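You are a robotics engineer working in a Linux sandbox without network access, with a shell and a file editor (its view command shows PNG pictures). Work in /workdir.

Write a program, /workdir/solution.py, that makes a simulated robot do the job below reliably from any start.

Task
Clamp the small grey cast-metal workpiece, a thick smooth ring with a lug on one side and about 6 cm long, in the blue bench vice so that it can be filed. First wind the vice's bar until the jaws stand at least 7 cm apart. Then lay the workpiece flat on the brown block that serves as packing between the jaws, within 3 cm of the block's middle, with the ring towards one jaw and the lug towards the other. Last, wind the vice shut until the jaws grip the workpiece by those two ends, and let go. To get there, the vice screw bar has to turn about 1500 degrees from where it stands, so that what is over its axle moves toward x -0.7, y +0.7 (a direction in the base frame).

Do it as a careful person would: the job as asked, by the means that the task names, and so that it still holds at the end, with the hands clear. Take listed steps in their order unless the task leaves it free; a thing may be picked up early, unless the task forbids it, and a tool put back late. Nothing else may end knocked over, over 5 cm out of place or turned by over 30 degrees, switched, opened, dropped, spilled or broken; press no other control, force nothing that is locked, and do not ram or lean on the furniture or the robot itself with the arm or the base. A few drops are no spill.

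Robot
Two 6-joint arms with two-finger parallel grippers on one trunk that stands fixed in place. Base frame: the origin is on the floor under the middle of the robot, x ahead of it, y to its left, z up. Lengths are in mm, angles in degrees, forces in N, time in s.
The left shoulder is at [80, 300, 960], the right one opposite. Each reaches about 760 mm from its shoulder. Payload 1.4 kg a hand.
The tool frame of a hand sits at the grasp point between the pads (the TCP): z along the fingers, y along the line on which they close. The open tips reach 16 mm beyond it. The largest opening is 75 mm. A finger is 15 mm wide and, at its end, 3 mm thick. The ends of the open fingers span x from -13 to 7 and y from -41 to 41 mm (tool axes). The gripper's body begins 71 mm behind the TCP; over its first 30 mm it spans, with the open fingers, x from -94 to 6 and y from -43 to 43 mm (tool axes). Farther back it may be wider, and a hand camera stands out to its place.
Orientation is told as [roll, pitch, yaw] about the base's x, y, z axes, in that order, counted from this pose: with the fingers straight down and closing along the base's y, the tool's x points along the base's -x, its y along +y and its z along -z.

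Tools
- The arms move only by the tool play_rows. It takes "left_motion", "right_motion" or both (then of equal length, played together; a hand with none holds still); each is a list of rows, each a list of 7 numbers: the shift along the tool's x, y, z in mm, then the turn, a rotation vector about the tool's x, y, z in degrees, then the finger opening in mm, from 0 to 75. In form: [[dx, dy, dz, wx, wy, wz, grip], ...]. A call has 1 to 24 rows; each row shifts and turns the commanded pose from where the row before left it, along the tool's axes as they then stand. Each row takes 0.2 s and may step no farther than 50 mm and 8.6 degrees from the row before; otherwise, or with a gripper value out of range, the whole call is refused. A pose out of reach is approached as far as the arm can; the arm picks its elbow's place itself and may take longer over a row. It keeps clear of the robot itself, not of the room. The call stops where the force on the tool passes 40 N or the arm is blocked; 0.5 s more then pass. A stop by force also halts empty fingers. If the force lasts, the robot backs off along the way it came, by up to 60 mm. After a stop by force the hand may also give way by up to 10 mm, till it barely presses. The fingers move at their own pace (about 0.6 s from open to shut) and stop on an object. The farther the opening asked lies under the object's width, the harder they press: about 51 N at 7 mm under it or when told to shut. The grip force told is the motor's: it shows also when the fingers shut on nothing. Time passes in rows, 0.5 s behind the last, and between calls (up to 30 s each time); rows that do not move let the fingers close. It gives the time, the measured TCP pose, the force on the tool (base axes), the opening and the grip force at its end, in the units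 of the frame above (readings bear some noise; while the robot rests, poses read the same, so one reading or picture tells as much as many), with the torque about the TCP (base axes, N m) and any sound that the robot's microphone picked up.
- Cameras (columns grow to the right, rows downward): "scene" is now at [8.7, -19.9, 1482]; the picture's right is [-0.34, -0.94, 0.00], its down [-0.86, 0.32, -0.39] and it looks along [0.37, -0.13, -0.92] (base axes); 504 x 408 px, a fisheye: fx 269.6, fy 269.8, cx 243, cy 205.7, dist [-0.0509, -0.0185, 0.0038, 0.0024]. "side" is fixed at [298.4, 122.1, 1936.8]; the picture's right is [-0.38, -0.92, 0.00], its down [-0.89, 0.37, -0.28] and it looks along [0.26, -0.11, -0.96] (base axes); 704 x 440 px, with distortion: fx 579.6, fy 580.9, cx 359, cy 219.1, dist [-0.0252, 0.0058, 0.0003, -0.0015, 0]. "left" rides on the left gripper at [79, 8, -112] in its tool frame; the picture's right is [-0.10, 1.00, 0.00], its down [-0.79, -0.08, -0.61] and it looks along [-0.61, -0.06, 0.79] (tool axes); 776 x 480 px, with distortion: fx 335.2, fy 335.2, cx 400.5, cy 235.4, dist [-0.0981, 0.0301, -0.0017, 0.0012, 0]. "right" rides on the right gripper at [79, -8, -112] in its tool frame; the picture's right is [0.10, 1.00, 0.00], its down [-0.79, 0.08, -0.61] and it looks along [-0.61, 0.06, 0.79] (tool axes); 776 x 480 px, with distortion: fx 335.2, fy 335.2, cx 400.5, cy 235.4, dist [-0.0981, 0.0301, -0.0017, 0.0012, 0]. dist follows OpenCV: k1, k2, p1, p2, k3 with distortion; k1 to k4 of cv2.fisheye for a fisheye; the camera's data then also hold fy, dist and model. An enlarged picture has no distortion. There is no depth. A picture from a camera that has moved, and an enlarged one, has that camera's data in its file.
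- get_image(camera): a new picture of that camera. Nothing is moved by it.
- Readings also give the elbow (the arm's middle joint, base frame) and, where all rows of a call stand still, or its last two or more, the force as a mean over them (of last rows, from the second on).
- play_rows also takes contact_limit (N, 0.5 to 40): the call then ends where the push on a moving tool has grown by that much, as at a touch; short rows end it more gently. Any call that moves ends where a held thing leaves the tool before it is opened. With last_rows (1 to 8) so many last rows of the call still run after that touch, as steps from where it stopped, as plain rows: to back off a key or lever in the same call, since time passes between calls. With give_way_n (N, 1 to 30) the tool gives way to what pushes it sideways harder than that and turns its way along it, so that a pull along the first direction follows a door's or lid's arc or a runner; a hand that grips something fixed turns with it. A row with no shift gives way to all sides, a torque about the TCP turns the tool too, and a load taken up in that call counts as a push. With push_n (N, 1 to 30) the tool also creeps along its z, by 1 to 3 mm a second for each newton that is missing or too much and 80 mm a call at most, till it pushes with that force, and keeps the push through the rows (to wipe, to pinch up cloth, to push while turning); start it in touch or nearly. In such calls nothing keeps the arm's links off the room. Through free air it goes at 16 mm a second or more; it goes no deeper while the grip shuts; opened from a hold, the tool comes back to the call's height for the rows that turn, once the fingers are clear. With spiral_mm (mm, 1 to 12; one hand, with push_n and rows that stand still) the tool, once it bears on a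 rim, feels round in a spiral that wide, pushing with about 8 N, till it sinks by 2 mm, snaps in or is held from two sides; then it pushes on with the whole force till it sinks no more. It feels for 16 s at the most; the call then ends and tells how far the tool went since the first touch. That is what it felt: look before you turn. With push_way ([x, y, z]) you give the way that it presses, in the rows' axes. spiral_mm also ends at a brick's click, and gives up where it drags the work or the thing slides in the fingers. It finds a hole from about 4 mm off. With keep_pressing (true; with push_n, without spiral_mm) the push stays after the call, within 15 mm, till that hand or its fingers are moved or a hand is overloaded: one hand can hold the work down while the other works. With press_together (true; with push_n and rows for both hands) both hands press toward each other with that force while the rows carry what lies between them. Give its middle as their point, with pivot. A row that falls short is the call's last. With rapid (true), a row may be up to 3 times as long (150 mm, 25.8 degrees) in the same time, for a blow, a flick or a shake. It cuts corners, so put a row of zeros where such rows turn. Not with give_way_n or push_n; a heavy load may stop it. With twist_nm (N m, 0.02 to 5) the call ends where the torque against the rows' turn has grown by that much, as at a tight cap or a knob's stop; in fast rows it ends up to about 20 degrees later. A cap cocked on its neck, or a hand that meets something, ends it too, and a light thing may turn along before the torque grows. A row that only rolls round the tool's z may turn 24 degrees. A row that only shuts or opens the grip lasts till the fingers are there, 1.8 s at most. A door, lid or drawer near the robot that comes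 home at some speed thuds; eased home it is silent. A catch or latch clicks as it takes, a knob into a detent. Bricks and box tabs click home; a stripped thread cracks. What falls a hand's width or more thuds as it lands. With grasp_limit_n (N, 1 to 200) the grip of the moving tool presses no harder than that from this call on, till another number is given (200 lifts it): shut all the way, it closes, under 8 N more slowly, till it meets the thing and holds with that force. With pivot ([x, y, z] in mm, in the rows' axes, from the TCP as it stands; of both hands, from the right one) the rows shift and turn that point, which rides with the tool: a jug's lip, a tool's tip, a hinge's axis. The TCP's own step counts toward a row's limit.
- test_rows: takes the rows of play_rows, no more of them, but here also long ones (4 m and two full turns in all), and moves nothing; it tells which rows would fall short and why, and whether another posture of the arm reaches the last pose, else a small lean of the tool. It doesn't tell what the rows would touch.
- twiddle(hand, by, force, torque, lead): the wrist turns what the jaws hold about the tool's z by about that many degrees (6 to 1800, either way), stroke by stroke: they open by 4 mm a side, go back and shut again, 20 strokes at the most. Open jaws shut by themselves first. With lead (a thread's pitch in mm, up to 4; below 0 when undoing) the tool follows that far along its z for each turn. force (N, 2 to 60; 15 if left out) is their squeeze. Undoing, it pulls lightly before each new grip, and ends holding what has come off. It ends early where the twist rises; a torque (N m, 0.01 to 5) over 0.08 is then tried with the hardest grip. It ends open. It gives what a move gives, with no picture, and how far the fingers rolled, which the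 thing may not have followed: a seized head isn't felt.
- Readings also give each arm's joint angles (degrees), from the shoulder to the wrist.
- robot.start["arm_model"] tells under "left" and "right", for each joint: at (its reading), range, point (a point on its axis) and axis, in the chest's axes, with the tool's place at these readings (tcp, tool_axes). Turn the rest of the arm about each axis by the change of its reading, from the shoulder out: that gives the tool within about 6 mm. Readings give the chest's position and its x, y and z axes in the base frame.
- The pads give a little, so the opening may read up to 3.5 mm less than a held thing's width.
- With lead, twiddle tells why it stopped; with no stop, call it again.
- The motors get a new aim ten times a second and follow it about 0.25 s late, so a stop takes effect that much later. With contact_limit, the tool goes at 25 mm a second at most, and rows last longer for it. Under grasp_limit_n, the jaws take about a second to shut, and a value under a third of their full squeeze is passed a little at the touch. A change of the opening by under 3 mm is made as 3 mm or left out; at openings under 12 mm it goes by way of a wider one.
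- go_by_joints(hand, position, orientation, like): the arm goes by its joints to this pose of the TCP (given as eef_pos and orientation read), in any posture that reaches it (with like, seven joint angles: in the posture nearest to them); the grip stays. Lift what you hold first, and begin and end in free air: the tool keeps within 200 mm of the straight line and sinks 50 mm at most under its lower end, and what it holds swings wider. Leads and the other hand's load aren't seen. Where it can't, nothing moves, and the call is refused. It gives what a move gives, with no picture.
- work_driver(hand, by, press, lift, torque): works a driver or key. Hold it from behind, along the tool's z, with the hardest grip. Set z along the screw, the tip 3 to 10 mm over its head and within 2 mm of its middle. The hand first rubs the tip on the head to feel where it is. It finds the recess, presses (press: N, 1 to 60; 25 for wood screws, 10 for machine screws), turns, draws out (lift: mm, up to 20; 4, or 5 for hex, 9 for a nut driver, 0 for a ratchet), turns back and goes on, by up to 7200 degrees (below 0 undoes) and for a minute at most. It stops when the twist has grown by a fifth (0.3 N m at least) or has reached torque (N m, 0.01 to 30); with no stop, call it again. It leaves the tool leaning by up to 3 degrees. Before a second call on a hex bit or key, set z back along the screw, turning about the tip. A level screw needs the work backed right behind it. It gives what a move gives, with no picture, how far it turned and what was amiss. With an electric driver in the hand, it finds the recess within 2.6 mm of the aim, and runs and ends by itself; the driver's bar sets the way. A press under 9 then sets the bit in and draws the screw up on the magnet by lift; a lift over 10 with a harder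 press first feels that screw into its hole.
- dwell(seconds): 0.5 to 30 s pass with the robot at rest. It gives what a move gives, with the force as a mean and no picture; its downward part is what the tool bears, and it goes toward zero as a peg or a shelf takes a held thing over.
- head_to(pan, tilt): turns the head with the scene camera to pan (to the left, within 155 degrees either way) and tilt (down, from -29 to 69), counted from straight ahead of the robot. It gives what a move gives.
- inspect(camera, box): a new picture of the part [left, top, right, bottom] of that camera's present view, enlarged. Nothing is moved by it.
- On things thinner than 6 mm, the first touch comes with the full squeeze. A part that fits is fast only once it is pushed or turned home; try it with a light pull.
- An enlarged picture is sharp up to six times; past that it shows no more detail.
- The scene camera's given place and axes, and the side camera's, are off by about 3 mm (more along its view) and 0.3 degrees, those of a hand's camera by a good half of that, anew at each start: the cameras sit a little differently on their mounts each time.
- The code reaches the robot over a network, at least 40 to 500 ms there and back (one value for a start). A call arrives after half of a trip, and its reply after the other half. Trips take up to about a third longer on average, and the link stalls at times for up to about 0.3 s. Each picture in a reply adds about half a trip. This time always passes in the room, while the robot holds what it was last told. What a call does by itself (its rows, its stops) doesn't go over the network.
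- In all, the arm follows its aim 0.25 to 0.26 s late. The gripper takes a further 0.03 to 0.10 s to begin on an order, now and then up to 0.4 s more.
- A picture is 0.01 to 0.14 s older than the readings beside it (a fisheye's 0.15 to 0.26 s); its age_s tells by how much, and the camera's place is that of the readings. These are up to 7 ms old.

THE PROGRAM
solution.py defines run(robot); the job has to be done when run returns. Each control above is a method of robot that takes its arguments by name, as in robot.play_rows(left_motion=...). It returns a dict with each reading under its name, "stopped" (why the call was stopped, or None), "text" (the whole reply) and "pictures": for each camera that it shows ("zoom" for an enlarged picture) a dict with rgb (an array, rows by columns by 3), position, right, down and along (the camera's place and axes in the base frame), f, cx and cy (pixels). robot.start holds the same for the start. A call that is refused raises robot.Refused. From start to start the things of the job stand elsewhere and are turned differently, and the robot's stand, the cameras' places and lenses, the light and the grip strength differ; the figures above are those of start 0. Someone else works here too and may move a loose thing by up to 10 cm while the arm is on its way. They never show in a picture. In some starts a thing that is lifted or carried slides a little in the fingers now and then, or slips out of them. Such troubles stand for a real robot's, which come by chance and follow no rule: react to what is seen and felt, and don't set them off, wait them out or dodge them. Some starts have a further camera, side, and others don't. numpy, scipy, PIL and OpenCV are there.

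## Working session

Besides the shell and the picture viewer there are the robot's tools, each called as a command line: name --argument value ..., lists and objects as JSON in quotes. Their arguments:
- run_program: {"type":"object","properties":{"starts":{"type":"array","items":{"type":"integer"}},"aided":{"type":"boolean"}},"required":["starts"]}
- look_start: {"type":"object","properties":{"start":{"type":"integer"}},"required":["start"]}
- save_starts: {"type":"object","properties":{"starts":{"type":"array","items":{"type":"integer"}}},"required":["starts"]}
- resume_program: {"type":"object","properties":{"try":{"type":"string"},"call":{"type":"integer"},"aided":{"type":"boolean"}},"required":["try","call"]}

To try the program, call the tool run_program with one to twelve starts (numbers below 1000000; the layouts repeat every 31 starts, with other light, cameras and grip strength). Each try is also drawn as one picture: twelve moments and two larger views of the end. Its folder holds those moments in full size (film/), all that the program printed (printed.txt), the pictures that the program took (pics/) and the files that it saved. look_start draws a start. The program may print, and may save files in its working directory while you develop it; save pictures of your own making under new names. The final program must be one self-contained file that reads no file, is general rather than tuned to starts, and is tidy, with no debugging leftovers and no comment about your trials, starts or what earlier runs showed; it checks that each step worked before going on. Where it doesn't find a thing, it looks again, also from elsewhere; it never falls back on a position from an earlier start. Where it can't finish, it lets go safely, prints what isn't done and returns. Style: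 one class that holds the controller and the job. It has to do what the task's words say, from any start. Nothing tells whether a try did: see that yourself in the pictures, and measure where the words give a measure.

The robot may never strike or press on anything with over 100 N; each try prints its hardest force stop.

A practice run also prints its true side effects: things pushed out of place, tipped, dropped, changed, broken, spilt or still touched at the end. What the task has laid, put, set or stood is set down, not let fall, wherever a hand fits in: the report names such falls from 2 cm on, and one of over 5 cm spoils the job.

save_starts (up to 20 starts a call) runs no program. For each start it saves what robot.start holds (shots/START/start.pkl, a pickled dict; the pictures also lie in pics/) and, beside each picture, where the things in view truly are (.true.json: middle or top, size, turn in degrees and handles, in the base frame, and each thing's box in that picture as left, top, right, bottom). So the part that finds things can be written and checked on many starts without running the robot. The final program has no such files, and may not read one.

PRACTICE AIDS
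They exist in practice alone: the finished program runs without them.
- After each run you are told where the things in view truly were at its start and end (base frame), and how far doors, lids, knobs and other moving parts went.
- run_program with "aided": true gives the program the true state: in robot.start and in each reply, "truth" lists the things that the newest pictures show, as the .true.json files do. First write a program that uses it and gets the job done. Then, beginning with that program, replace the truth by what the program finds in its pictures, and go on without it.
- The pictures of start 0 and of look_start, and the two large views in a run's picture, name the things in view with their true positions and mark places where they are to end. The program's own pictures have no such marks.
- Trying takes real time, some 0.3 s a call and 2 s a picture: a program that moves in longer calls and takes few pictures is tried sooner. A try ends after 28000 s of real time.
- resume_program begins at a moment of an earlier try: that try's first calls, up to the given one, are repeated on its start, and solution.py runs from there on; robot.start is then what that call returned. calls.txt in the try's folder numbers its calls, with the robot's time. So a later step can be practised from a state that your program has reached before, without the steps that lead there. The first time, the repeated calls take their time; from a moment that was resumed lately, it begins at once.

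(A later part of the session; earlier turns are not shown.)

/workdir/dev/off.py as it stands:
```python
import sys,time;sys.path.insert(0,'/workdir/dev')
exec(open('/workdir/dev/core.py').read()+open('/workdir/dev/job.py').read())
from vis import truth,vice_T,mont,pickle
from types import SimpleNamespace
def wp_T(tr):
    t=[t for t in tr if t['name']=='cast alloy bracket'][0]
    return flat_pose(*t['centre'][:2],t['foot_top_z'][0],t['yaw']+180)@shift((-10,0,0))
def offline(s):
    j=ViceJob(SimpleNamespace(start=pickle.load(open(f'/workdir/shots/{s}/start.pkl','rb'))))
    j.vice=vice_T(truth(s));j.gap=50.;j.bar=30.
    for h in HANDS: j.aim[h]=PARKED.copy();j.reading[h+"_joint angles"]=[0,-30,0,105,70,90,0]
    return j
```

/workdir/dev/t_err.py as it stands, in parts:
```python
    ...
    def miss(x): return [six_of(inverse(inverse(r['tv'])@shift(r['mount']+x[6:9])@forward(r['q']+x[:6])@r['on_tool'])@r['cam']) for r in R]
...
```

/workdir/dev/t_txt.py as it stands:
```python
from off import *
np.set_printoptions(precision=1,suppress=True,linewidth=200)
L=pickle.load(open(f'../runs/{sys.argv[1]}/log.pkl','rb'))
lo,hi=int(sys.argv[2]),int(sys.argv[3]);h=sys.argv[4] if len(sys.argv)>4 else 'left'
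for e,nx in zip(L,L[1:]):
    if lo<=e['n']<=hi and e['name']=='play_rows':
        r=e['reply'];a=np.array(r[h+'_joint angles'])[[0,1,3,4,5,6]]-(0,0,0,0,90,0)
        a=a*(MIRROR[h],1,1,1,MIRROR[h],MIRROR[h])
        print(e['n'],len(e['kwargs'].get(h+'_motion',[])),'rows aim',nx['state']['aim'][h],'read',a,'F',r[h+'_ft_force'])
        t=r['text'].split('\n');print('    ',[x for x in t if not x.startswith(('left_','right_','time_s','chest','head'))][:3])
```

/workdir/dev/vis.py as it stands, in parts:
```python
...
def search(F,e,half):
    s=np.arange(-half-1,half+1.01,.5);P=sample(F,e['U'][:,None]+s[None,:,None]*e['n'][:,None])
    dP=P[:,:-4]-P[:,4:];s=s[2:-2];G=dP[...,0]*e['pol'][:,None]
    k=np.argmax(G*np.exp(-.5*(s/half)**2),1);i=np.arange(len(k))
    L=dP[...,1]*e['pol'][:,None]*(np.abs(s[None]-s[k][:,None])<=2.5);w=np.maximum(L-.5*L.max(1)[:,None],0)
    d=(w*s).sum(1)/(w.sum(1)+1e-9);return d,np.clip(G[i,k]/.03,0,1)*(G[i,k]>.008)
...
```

```bash
cd /workdir/dev; export OMP_NUM_THREADS=1; python3 t_txt.py 034_start418 24 29 right 2>&1 | cut -c1-400; python3 t_txt.py 034_start418 55 59 right 2>&1 | cut -c1-300; grep -h "STOP" ../runs/0[23]*/trace.txt | wc -l;  grep -l "STOP" ../runs/0[23]*/trace.txt
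```

```text
24 4 rows aim [ 55.4  30.5 103.4 -24.2  -9.9 -88.8] read [ 55.   31.  103.5 -24.5 -10.4 -89. ] F [-3.1, -4.2, -0.7]
     ["right joints allow a turn about the tool's z of: [210.0, -20.0]"]
25 2 rows aim [ 59.1  33.4 102.9 -26.7  -6.5 -87.5] read [ 58.2  32.3 103.2 -25.7  -4.5 -87.7] F [-0.1, -3.1, 1.3]
     ["right joints allow a turn about the tool's z of: [200.0, -30.0]"]
26 3 rows aim [ 61.1  36.  103.1 -28.7  -6.4 -86.9] read [ 60.2  34.8 103.1 -28.7  -3.8 -87.3] F [-1.3, -4.7, 3.9]
     ["right joints allow a turn about the tool's z of: [200.0, -30.0]"]
27 7 rows aim [ 61.7  39.  107.2 -45.8   3.1 -88. ] read [ 61.7  39.  107.2 -45.8   3.1 -88. ] F [-2.0, -3.1, 0.3]
     ["right joints allow a turn about the tool's z of: [200.0, -30.0]", 'stops so far: 1, the hardest at 46 N', 'stopped in row 7 (right hand): the force on the tool passed its limit at 46 N (the readings are from after the stop); the commanded pose is now the measured one']
28 9 rows aim [ 62.4  23.2 121.8 -44.6   3.7 -87.9] read [ 61.7  24.  120.3 -42.6   1.8 -87.8] F [3.0, 3.9, -1.6]
     ["right joints allow a turn about the tool's z of: [200.0, -30.0]", 'stops so far: 1, the hardest at 46 N']
29 21 rows aim [ -0.2 -29.9 104.8  69.5  -1.1   4.4] read [  0.9 -25.2 101.5  69.8  -0.7   3.2] F [0.1, 2.1, -2.1]
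     ["right joints allow a turn about the tool's z of: [120.0, -130.0]", 'stops so far: 1, the hardest at 46 N']
55 7 rows aim [ 56.8  24.9 109.7 -29.9 -12.9 -89.5] read [ 55.1  26.1 111.5 -26.4  -9.4 -89.2] F [-1.7, -7.0, -2.7]
     ["right joints allow a turn about the tool's z of: [210.0, -20.0]", 'stops so far: 1, the hardest at 46 N']
56 5 rows aim [ 63.3  34.4 110.6 -32.4  -5.6 -86.1] read [ 62.   31.8 110.8 -32.8  -0.4 -86.5] F [-5.1, -13.3, 7.7]
     ["right joints allow a turn about the tool's z of: [200.0, -30.0]", 'stops so far: 1, the hardest at 46 N']
57 2 rows aim [ 63.8  34.9 110.7 -31.3  -7.1 -85.9] read [ 62.1  31.9 110.9 -33.3  -0.5 -86.5] F [-3.6, -10.7, 5.3]
     ["right joints allow a turn about the tool's z of: [200.0, -30.0]", 'stops so far: 1, the hardest at 46 N']
58 2 rows aim [ 64.3  35.4 110.9 -30.2  -8.5 -85.7] read [ 63.   34.  110.5 -32.3  -5.5 -86.3] F [1.1, -4.5, 2.2]
     ["right joints allow a turn about the tool's z of: [200.0, -30.0]", 'stops so far: 1, the hardest at 46 N']
59 2 rows aim [ 62.8  35.9 110.8 -37.3  -2.7 -86.3] read [ 62.8  35.5 110.5 -36.5  -3.3 -86.2] F [-3.0, -4.0, 2.8]
     ["right joints allow a turn about the tool's z of: [200.0, -30.0]", 'stops so far: 1, the hardest at 46 N']
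9
../runs/021_start13/trace.txt
../runs/033_start400/trace.txt
../runs/034_start400/trace.txt
../runs/034_start418/trace.txt
```

View /workdir/runs/034_start418/film.png

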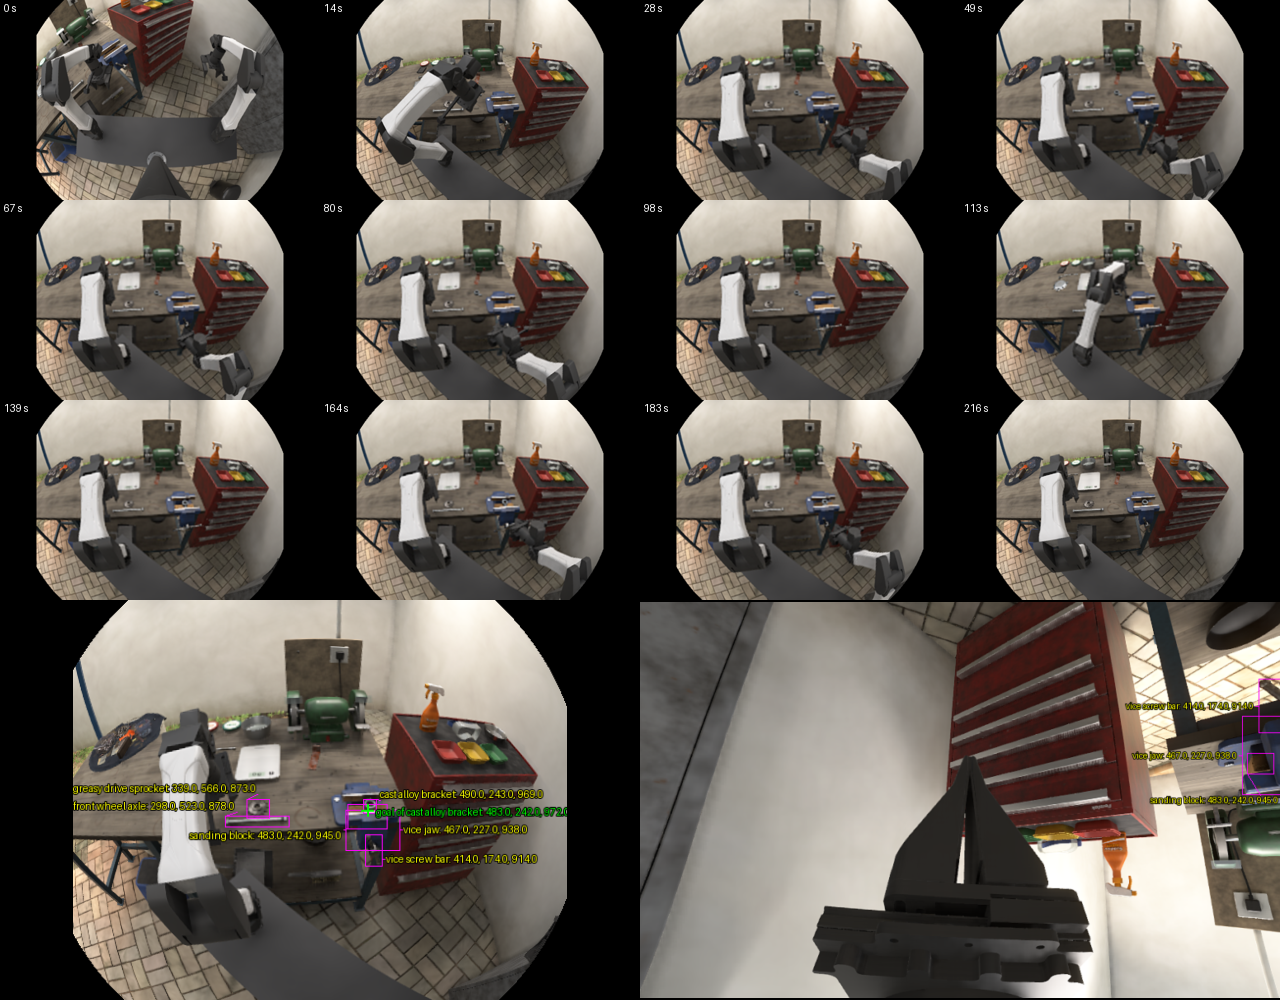

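```bash
cd /workdir; cat > dev/t_jam.py <<'EOF'
import glob,re,numpy as np,sys
rows=[];n=0;miss=[]
for f in sorted(glob.glob('runs/0[2-9]*/trace.txt')):
    if int(f[5:8])<int(sys.argv[1]): continue
    last=None;hand='?';pred=None
    for l in open(f):
        m=re.search(r'plan_crank: (.*)',l)
        if m: hand=m[1]
        m=re.search(r'push_bar: by (-?\d+) ff (\S+) felt (\S+) finger (-?\d+) bar (-?\d+) gap (\S+) R (\d+) x (\S+), \[.*?\], \[(.*)\]',l)
        if m:
            by,ff,felt,fin,bar,gap,R,x=map(float,m.groups()[:8]);p=np.array([float(v) for v in m[9].split(',')]);n+=1
            pred=gap
            if last is not None and abs(by)>20 and (by>0 or gap>63) and abs(ff)>0:
                short=abs(by)-np.sign(by)*(fin-last)
                if short>25 or abs(p[0])>10: print(f[5:17],hand[:32],'by %4.0f short %3.0f finger %3.0f R %d x %5.1f felt %.2f'%(by,short,fin%360,R,x,felt),p)
            last=fin
        m=re.search(r'measure_vice: ([\d.]+)',l)
        if m:
            if pred and abs(pred-float(m[1]))>1.6: miss.append((f[5:17],pred,float(m[1])))
            last=None;pred=None
print(n,'strokes');print(miss)
EOF
python3 dev/t_jam.py 21
```

```text
021_start13/ right, [ 8.5, 4.9, -1.7], [ 5. , by   40 short   5 finger  73 R 59 x  -0.9 felt 0.34 [13.3  5.5 -4.2]
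021_start13/ right, [ 8.5, 4.9, -1.7], [ 5. , by  100 short  -2 finger  24 R 71 x  -3.4 felt 0.38 [10.7  5.5 -0.7]
021_start13/ right, [ 8.5, 4.9, -1.7], [ 5. , by  100 short   5 finger   8 R 51 x  -4.8 felt 0.38 [14.2  7.4 -0.8]
021_start16/ left, [ 8.8, -3.2, -3.4], [ 3.4, by  100 short  32 finger 317 R 38 x -14.7 felt 0.21 [2.  2.9 4.9]
021_start20/ left, [ 8.8, -3.2, -3.4], [ 3.4, by  100 short  37 finger 314 R 35 x -14.3 felt 0.25 [-0.2  4.6  5.4]
021_start20/ left, [ 8.8, -3.2, -3.4], [ 3.4, by  -40 short  27 finger  74 R 60 x  -2.5 felt -0.22 [ 0.6 -1.9  3.2]
021_start30/ left, [ 8.8, -3.2, -3.4], [ 3.4, by  100 short  34 finger 318 R 37 x -14.7 felt 0.24 [0.1 4.3 4.7]
021_start30/ left, [ 8.8, -3.2, -3.4], [ 3.4, by  -40 short  27 finger  73 R 62 x  -2.2 felt -0.23 [ 1.  -2.3  3.2]
022_start109 left, [ 8.8, -3.2, -3.4], [ 3.4, by  100 short  35 finger 307 R 38 x -12.3 felt 0.21 [0.8 2.6 5.1]
022_start113 left, [ 8.8, -3.2, -3.4], [ 3.4, by  100 short  46 finger 294 R 33 x -14.5 felt 0.21 [-0.6  3.4  5.3]
022_start114 left, [ 8.5, -1.5, -5. ], [ 1.7, by  100 short  27 finger 305 R 45 x  -9.3 felt 0.25 [0.3 2.1 5.3]
022_start118 left, [ 8.8, -3.2, -3.4], [ 3.4, by  -32 short  26 finger  73 R 60 x  -2.8 felt -0.23 [-1.4 -1.1  3.6]
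022_start122 left, [ 8.8, -3.2, -3.4], [ 3.4, by  100 short  26 finger 304 R 46 x  -8.9 felt 0.24 [0.3 2.1 5. ]
022_start16/ left, [ 8.8, -3.2, -3.4], [ 3.4, by  100 short  33 finger 307 R 40 x -14.1 felt 0.22 [1.1 3.  4.8]
022_start16/ left, [ 8.8, -3.2, -3.4], [ 3.4, by  -32 short  26 finger  79 R 60 x  -3.1 felt -0.17 [ 0.1 -1.3  2.6]
022_start98/ left, [ 9.3, -3.4, -1.7], [ 3.4, by  100 short  31 finger 300 R 43 x  -7.7 felt 0.20 [-0.2  2.2  4. ]
024_start129 left, [ 9.3, -3.4, -1.7], [ 3.4, by  100 short  37 finger 293 R 41 x  -8.7 felt 0.22 [-0.1  2.2  4.9]
024_start129 left, [ 9.3, -3.4, -1.7], [ 3.4, by  -32 short  27 finger  77 R 63 x  -4.0 felt -0.16 [ 1.6 -1.3  2.3]
024_start160 left, [ 9.3, -3.4, -1.7], [ 3.4, by  100 short  36 finger 293 R 43 x  -8.2 felt 0.23 [0.2 1.7 5.1]
024_start35/ left, [ 8.8, -3.2, -3.4], [ 3.4, by  100 short  28 finger 301 R 44 x  -9.4 felt 0.23 [0.5 1.7 5. ]
024_start36/ left, [ 9.3, -3.4, -1.7], [ 3.4, by  100 short  29 finger 300 R 43 x  -8.0 felt 0.21 [-0.   2.5  4.2]
024_start36/ left, [ 9.3, -3.4, -1.7], [ 3.4, by  -32 short  27 finger  78 R 61 x  -2.7 felt -0.16 [ 1.  -1.6  2.3]
024_start66/ left, [ 8.8, -3.2, -3.4], [ 3.4, by  100 short  26 finger 306 R 45 x  -8.8 felt 0.25 [-0.3  2.5  4.9]
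024_start67/ left, [ 9.3, -3.4, -1.7], [ 3.4, by  100 short  29 finger 300 R 45 x  -6.3 felt 0.21 [-1.   2.2  4.2]
024_start67/ left, [ 9.3, -3.4, -1.7], [ 3.4, by  -32 short  30 finger  79 R 64 x  -2.4 felt -0.13 [-0.1 -1.   1.8]
024_start98/ left, [ 9.3, -3.4, -1.7], [ 3.4, by  100 short  29 finger 301 R 45 x  -7.7 felt 0.20 [0.5 1.7 4.1]
024_start98/ left, [ 9.3, -3.4, -1.7], [ 3.4, by  -32 short  29 finger  78 R 59 x  -2.6 felt -0.18 [ 0.3 -1.5  2.9]
027_start202 left, [ 8.8, -3.2, -3.4], [ 3.4, by  100 short  39 finger 301 R 36 x -12.6 felt 0.21 [-0.6  3.1  4.8]
027_start202 left, [ 8.8, -3.2, -3.4], [ 3.4, by  -32 short  28 finger  81 R 62 x  -5.0 felt -0.16 [ 0.4 -1.1  2.4]
027_start204 left, [ 9.3, -3.4, -1.7], [ 3.4, by  100 short  35 finger 294 R 43 x  -7.0 felt 0.24 [-0.6  2.1  5.1]
027_start204 left, [ 9.3, -3.4, -1.7], [ 3.4, by  -32 short  27 finger  78 R 62 x  -1.8 felt -0.16 [ 0.  -1.3  2.3]
027_start204 left, [ 9.3, -3.4, -1.7], [ 3.4, by  100 short  33 finger 293 R 43 x  -6.6 felt 0.22 [-0.6  1.9  4.8]
027_start205 right, [ 8.8, 3.2, -3.4], [ 3.4, by  100 short   0 finger  58 R 64 x  -5.8 felt 0.39 [11.5  4.1 -4.7]
027_start205 right, [ 8.8, 3.2, -3.4], [ 3.4, by -100 short  -4 finger 142 R 54 x   0.1 felt -0.08 [10.4  4.5 -3.5]
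027_start206 left, [ 9.3, -3.4, -1.7], [ 2.9, by  100 short  27 finger 316 R 41 x -11.1 felt 0.19 [0.7 2.9 3.6]
027_start206 left, [ 9.3, -3.4, -1.7], [ 2.9, by  -32 short  28 finger  91 R 64 x  -3.7 felt -0.17 [ 0.1 -0.1  2.7]
027_start252 left, [ 8.8, -3.2, -3.4], [ 3.4, by  100 short  26 finger 302 R 44 x  -7.8 felt 0.25 [-0.9  2.5  5.1]
027_start252 left, [ 8.8, -3.2, -3.4], [ 3.4, by  -32 short  26 finger  76 R 62 x  -4.5 felt -0.19 [ 0.3 -1.8  2.7]
027_start253 left, [ 9.3, -3.4, -1.7], [ 3.4, by  100 short  34 finger 295 R 43 x  -9.1 felt 0.20 [0.3 1.9 4.3]
027_start253 left, [ 9.3, -3.4, -1.7], [ 3.4, by  -32 short  29 finger  80 R 63 x  -2.5 felt -0.10 [-0.6 -0.4  1.6]
027_start284 left, [ 9.3, -3.4, -1.7], [ 3.4, by  100 short  29 finger 301 R 45 x  -6.8 felt 0.22 [-0.4  2.2  4.5]
027_start284 left, [ 9.3, -3.4, -1.7], [ 3.4, by  -32 short  26 finger  79 R 61 x  -2.1 felt -0.19 [ 0.1 -1.1  3. ]
027_start315 left, [ 9.3, -3.4, -1.7], [ 3.4, by  100 short  31 finger 302 R 44 x  -8.4 felt 0.22 [-0.6  2.7  4.1]
032_start204 ? by  -32 short  26 finger  81 R 62 x  -2.6 felt -0.19 [ 0.2 -1.   3. ]
033_start402 left, [ 8.8, -3.2, -3.4], [ 3.4, by  100 short  39 finger 300 R 37 x -12.8 felt 0.22 [-0.3  3.2  5.1]
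033_start402 left, [ 8.8, -3.2, -3.4], [ 3.4, by  -32 short  26 finger  80 R 61 x  -2.9 felt -0.18 [-0.3 -0.8  2.9]
033_start407 left, [ 8.8, -3.2, -3.4], [ 3.4, by  100 short  26 finger 303 R 44 x  -9.4 felt 0.23 [0.1 2.2 4.7]
033_start408 left, [ 9.3, -3.4, -1.7], [ 3.4, by  100 short  30 finger 300 R 44 x  -8.4 felt 0.20 [0.5 2.  4.1]
033_start408 left, [ 9.3, -3.4, -1.7], [ 3.4, by  -32 short  30 finger  82 R 61 x  -4.5 felt -0.12 [ 1.  -1.2  1.9]
033_start411 left, [ 8.8, -3.2, -3.4], [ 3.4, by  100 short  29 finger 302 R 44 x -10.2 felt 0.25 [0.2 2.4 5.2]
034_start413 left, [ 8.8, -3.2, -3.4], [ 3.4, by  100 short  36 finger 297 R 40 x -12.0 felt 0.24 [0.1 2.5 5.4]
034_start418 right, [ 8.8, 3.2, -3.4], [ 3.4, by   68 short  11 finger  62 R 55 x  -2.0 felt 0.43 [13.4  5.6 -5.9]
034_start418 right, [ 8.8, 3.2, -3.4], [ 3.4, by -100 short  41 finger  44 R 46 x -13.1 felt -0.27 [ 1.2 -4.7  3.7]
034_start418 right, [ 8.8, 3.2, -3.4], [ 3.4, by -100 short  35 finger 339 R 40 x -11.0 felt -0.31 [16.4 -6.2 -5.2]
034_start419 left, [ 8.8, -3.2, -3.4], [ 3.4, by  100 short  46 finger 293 R 34 x -13.2 felt 0.23 [-0.4  3.4  6.1]
034_start420 right, [ 9.3, -3.4, -1.7], [ 2.9 by  -32 short  29 finger  89 R 62 x  -4.7 felt -0.20 [-1.9 -0.1  3.3]
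034_start422 right, [ 8.8, 3.2, -3.4], [ 3.4, by -100 short   1 finger 167 R 48 x   0.3 felt -0.15 [14.   4.7 -6.1]
3680 strokes
[('021_start13/', 58.4, 61.5)]
```

```bash
cd /workdir; cat > dev/t_jam2.py <<'EOF'
import glob,re,numpy as np,sys
for f in sorted(glob.glob('runs/0[2-9]*/trace.txt'),key=lambda f:int(re.search(r'start(\d+)',f)[1])%31):
    if int(f[5:8])<int(sys.argv[1]): continue
    v=[];hand='?'
    for l in open(f):
        m=re.search(r'plan_crank: (.*)',l)
        if m: hand=m[1]
        m=re.search(r'push_bar: by (-?\d+) ff (\S+) felt (\S+) finger (-?\d+) bar (-?\d+) gap (\S+) R (\d+) x (\S+), \[.*?\], \[(.*)\]',l)
        if m:
            by,ff,felt,fin,bar,gap,R,x=map(float,m.groups()[:8]);p=np.array([float(v) for v in m[9].split(',')])
            if abs(by)>20 and (by>0 or gap>63): v.append((p[0]-9.4*abs(ff),x,R))
    v=np.array(v)
    if len(v): print(f[5:17],'L%d'%(int(re.search(r'start(\d+)',f)[1])%31),hand[:26],'n %d  px max %.1f  >5.5: %d  >8: %d | x min %.1f mean %.1f max %.1f  Rmin %d'%(len(v),v[:,0].max(),(v[:,0]>5.5).sum(),(v[:,0]>8).sum(),v[:,1].min(),v[:,1].mean(),v[:,1].max(),v[:,2].min()))
EOF
python3 dev/t_jam2.py 27
```

```text
033_start403 L0 right, [ 9.3, 3.4, -1.7],  n 35  px max 5.7  >5.5: 1  >8: 0 | x min -5.2 mean -0.9 max 2.7  Rmin 45
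033_start404 L1 left, [ 8.8, -3.2, -3.4],  n 36  px max 3.5  >5.5: 0  >8: 0 | x min -6.3 mean -1.2 max 4.2  Rmin 48
033_start405 L2 left, [ 8.5, 1.5, -5. ], [ n 35  px max 5.8  >5.5: 1  >8: 0 | x min -9.8 mean -0.3 max 9.0  Rmin 48
033_start406 L3 left, [ 8.5, -1.5, -5. ],  n 34  px max 2.8  >5.5: 0  >8: 0 | x min -10.0 mean -1.4 max 3.5  Rmin 43
033_start407 L4 left, [ 8.8, -3.2, -3.4],  n 34  px max 3.0  >5.5: 0  >8: 0 | x min -9.4 mean -1.9 max 2.9  Rmin 44
027_start252 L4 left, [ 8.8, -3.2, -3.4],  n 36  px max 3.7  >5.5: 0  >8: 0 | x min -7.8 mean -1.9 max 3.3  Rmin 44
033_start408 L5 left, [ 9.3, -3.4, -1.7],  n 36  px max 6.2  >5.5: 1  >8: 0 | x min -9.8 mean -2.0 max 0.8  Rmin 42
027_start284 L5 left, [ 9.3, -3.4, -1.7],  n 35  px max 3.2  >5.5: 0  >8: 0 | x min -7.5 mean -1.4 max 2.9  Rmin 43
027_start315 L5 left, [ 9.3, -3.4, -1.7],  n 35  px max 4.8  >5.5: 0  >8: 0 | x min -10.0 mean -0.6 max 4.6  Rmin 42
027_start253 L5 left, [ 9.3, -3.4, -1.7],  n 35  px max 4.9  >5.5: 0  >8: 0 | x min -10.8 mean -2.2 max 2.6  Rmin 40
033_start409 L6 left, [ 8.8, -3.2, -3.4],  n 34  px max 2.5  >5.5: 0  >8: 0 | x min -10.2 mean -0.7 max 2.4  Rmin 42
033_start410 L7 right, [ 9.3, 3.4, -1.7],  n 36  px max 7.5  >5.5: 2  >8: 0 | x min -6.8 mean -1.9 max 2.1  Rmin 43
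033_start411 L8 left, [ 8.8, -3.2, -3.4],  n 34  px max 2.6  >5.5: 0  >8: 0 | x min -10.2 mean -1.5 max 2.9  Rmin 44
034_start412 L9 left, [ 8.8, -3.2, -3.4],  n 34  px max 2.6  >5.5: 0  >8: 0 | x min -7.2 mean -1.2 max 3.4  Rmin 46
034_start413 L10 left, [ 8.8, -3.2, -3.4],  n 34  px max 3.2  >5.5: 0  >8: 0 | x min -12.0 mean -2.2 max 3.1  Rmin 40
034_start414 L11 left, [ 8.8, -3.2, -3.4],  n 34  px max 4.1  >5.5: 0  >8: 0 | x min -8.7 mean -2.1 max 3.2  Rmin 46
034_start415 L12 left, [ 8.1, -3. , -5. ],  n 33  px max 1.7  >5.5: 0  >8: 0 | x min -8.6 mean -0.6 max 4.1  Rmin 45
034_start416 L13 right, [ 8.5, 4.9, -1.7],  n 34  px max 7.9  >5.5: 8  >8: 0 | x min -5.2 mean -0.6 max 2.6  Rmin 45
034_start417 L14 left, [ 8.5, -1.5, -5. ],  n 35  px max 2.9  >5.5: 0  >8: 0 | x min -7.9 mean -0.6 max 4.8  Rmin 46
027_start200 L14 left, [ 8.5, -1.5, -5. ],  n 34  px max 2.4  >5.5: 0  >8: 0 | x min -8.4 mean -1.1 max 3.4  Rmin 47
027_start201 L15 right, [ 8.8, 3.2, -3.4],  n 34  px max 9.4  >5.5: 4  >8: 1 | x min -5.2 mean -1.4 max 2.9  Rmin 48
034_start418 L15 right, [ 8.8, 3.2, -3.4],  n 37  px max 14.8  >5.5: 4  >8: 2 | x min -13.1 mean -1.9 max 3.1  Rmin 40
027_start202 L16 left, [ 8.8, -3.2, -3.4],  n 34  px max 3.3  >5.5: 0  >8: 0 | x min -12.6 mean -2.5 max 1.7  Rmin 36
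034_start419 L16 left, [ 8.8, -3.2, -3.4],  n 35  px max 1.8  >5.5: 0  >8: 0 | x min -13.2 mean -1.9 max 2.7  Rmin 34
034_start420 L17 right, [ 9.3, -3.4, -1.7], n 37  px max 6.2  >5.5: 2  >8: 0 | x min -8.4 mean -1.8 max 2.6  Rmin 42
027_start203 L17 right, [ 9.3, -3.4, -1.7], n 34  px max 5.1  >5.5: 0  >8: 0 | x min -8.7 mean -0.9 max 3.8  Rmin 41
034_start421 L18 left, [ 9.3, -3.4, -1.7],  n 20  px max 2.8  >5.5: 0  >8: 0 | x min -5.9 mean -0.9 max 1.9  Rmin 44
032_start204 L18 ? n 15  px max 2.6  >5.5: 0  >8: 0 | x min -4.4 mean -1.7 max 2.4  Rmin 53
031_start204 L18 ? n 15  px max 2.3  >5.5: 0  >8: 0 | x min -3.5 mean -1.2 max 4.0  Rmin 54
027_start204 L18 left, [ 9.3, -3.4, -1.7],  n 54  px max 3.7  >5.5: 0  >8: 0 | x min -8.5 mean -2.2 max 3.5  Rmin 43
027_start205 L19 right, [ 8.8, 3.2, -3.4],  n 35  px max 9.8  >5.5: 4  >8: 3 | x min -5.8 mean -1.6 max 4.8  Rmin 44
034_start422 L19 right, [ 8.8, 3.2, -3.4],  n 35  px max 12.3  >5.5: 3  >8: 1 | x min -5.3 mean -1.3 max 5.0  Rmin 44
027_start206 L20 left, [ 9.3, -3.4, -1.7],  n 34  px max 3.0  >5.5: 0  >8: 0 | x min -11.1 mean -2.8 max 1.7  Rmin 41
027_start207 L21 left, [ 8.5, -1.5, -5. ],  n 34  px max 2.4  >5.5: 0  >8: 0 | x min -10.5 mean -1.7 max 3.0  Rmin 46
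034_start400 L28 left, [ 8.1, -3. , -5. ],  n 19  px max 5.8  >5.5: 1  >8: 0 | x min -7.6 mean -2.6 max 3.2  Rmin 51
033_start400 L28 left, [ 8.1, -3. , -5. ],  n 20  px max 6.5  >5.5: 2  >8: 0 | x min -8.1 mean -1.9 max 4.3  Rmin 50
033_start401 L29 left, [ 8.8, -3.2, -3.4],  n 33  px max 2.9  >5.5: 0  >8: 0 | x min -8.8 mean -1.4 max 3.4  Rmin 46
033_start402 L30 left, [ 8.8, -3.2, -3.4],  n 34  px max 1.7  >5.5: 0  >8: 0 | x min -12.8 mean -1.7 max 4.1  Rmin 37
```

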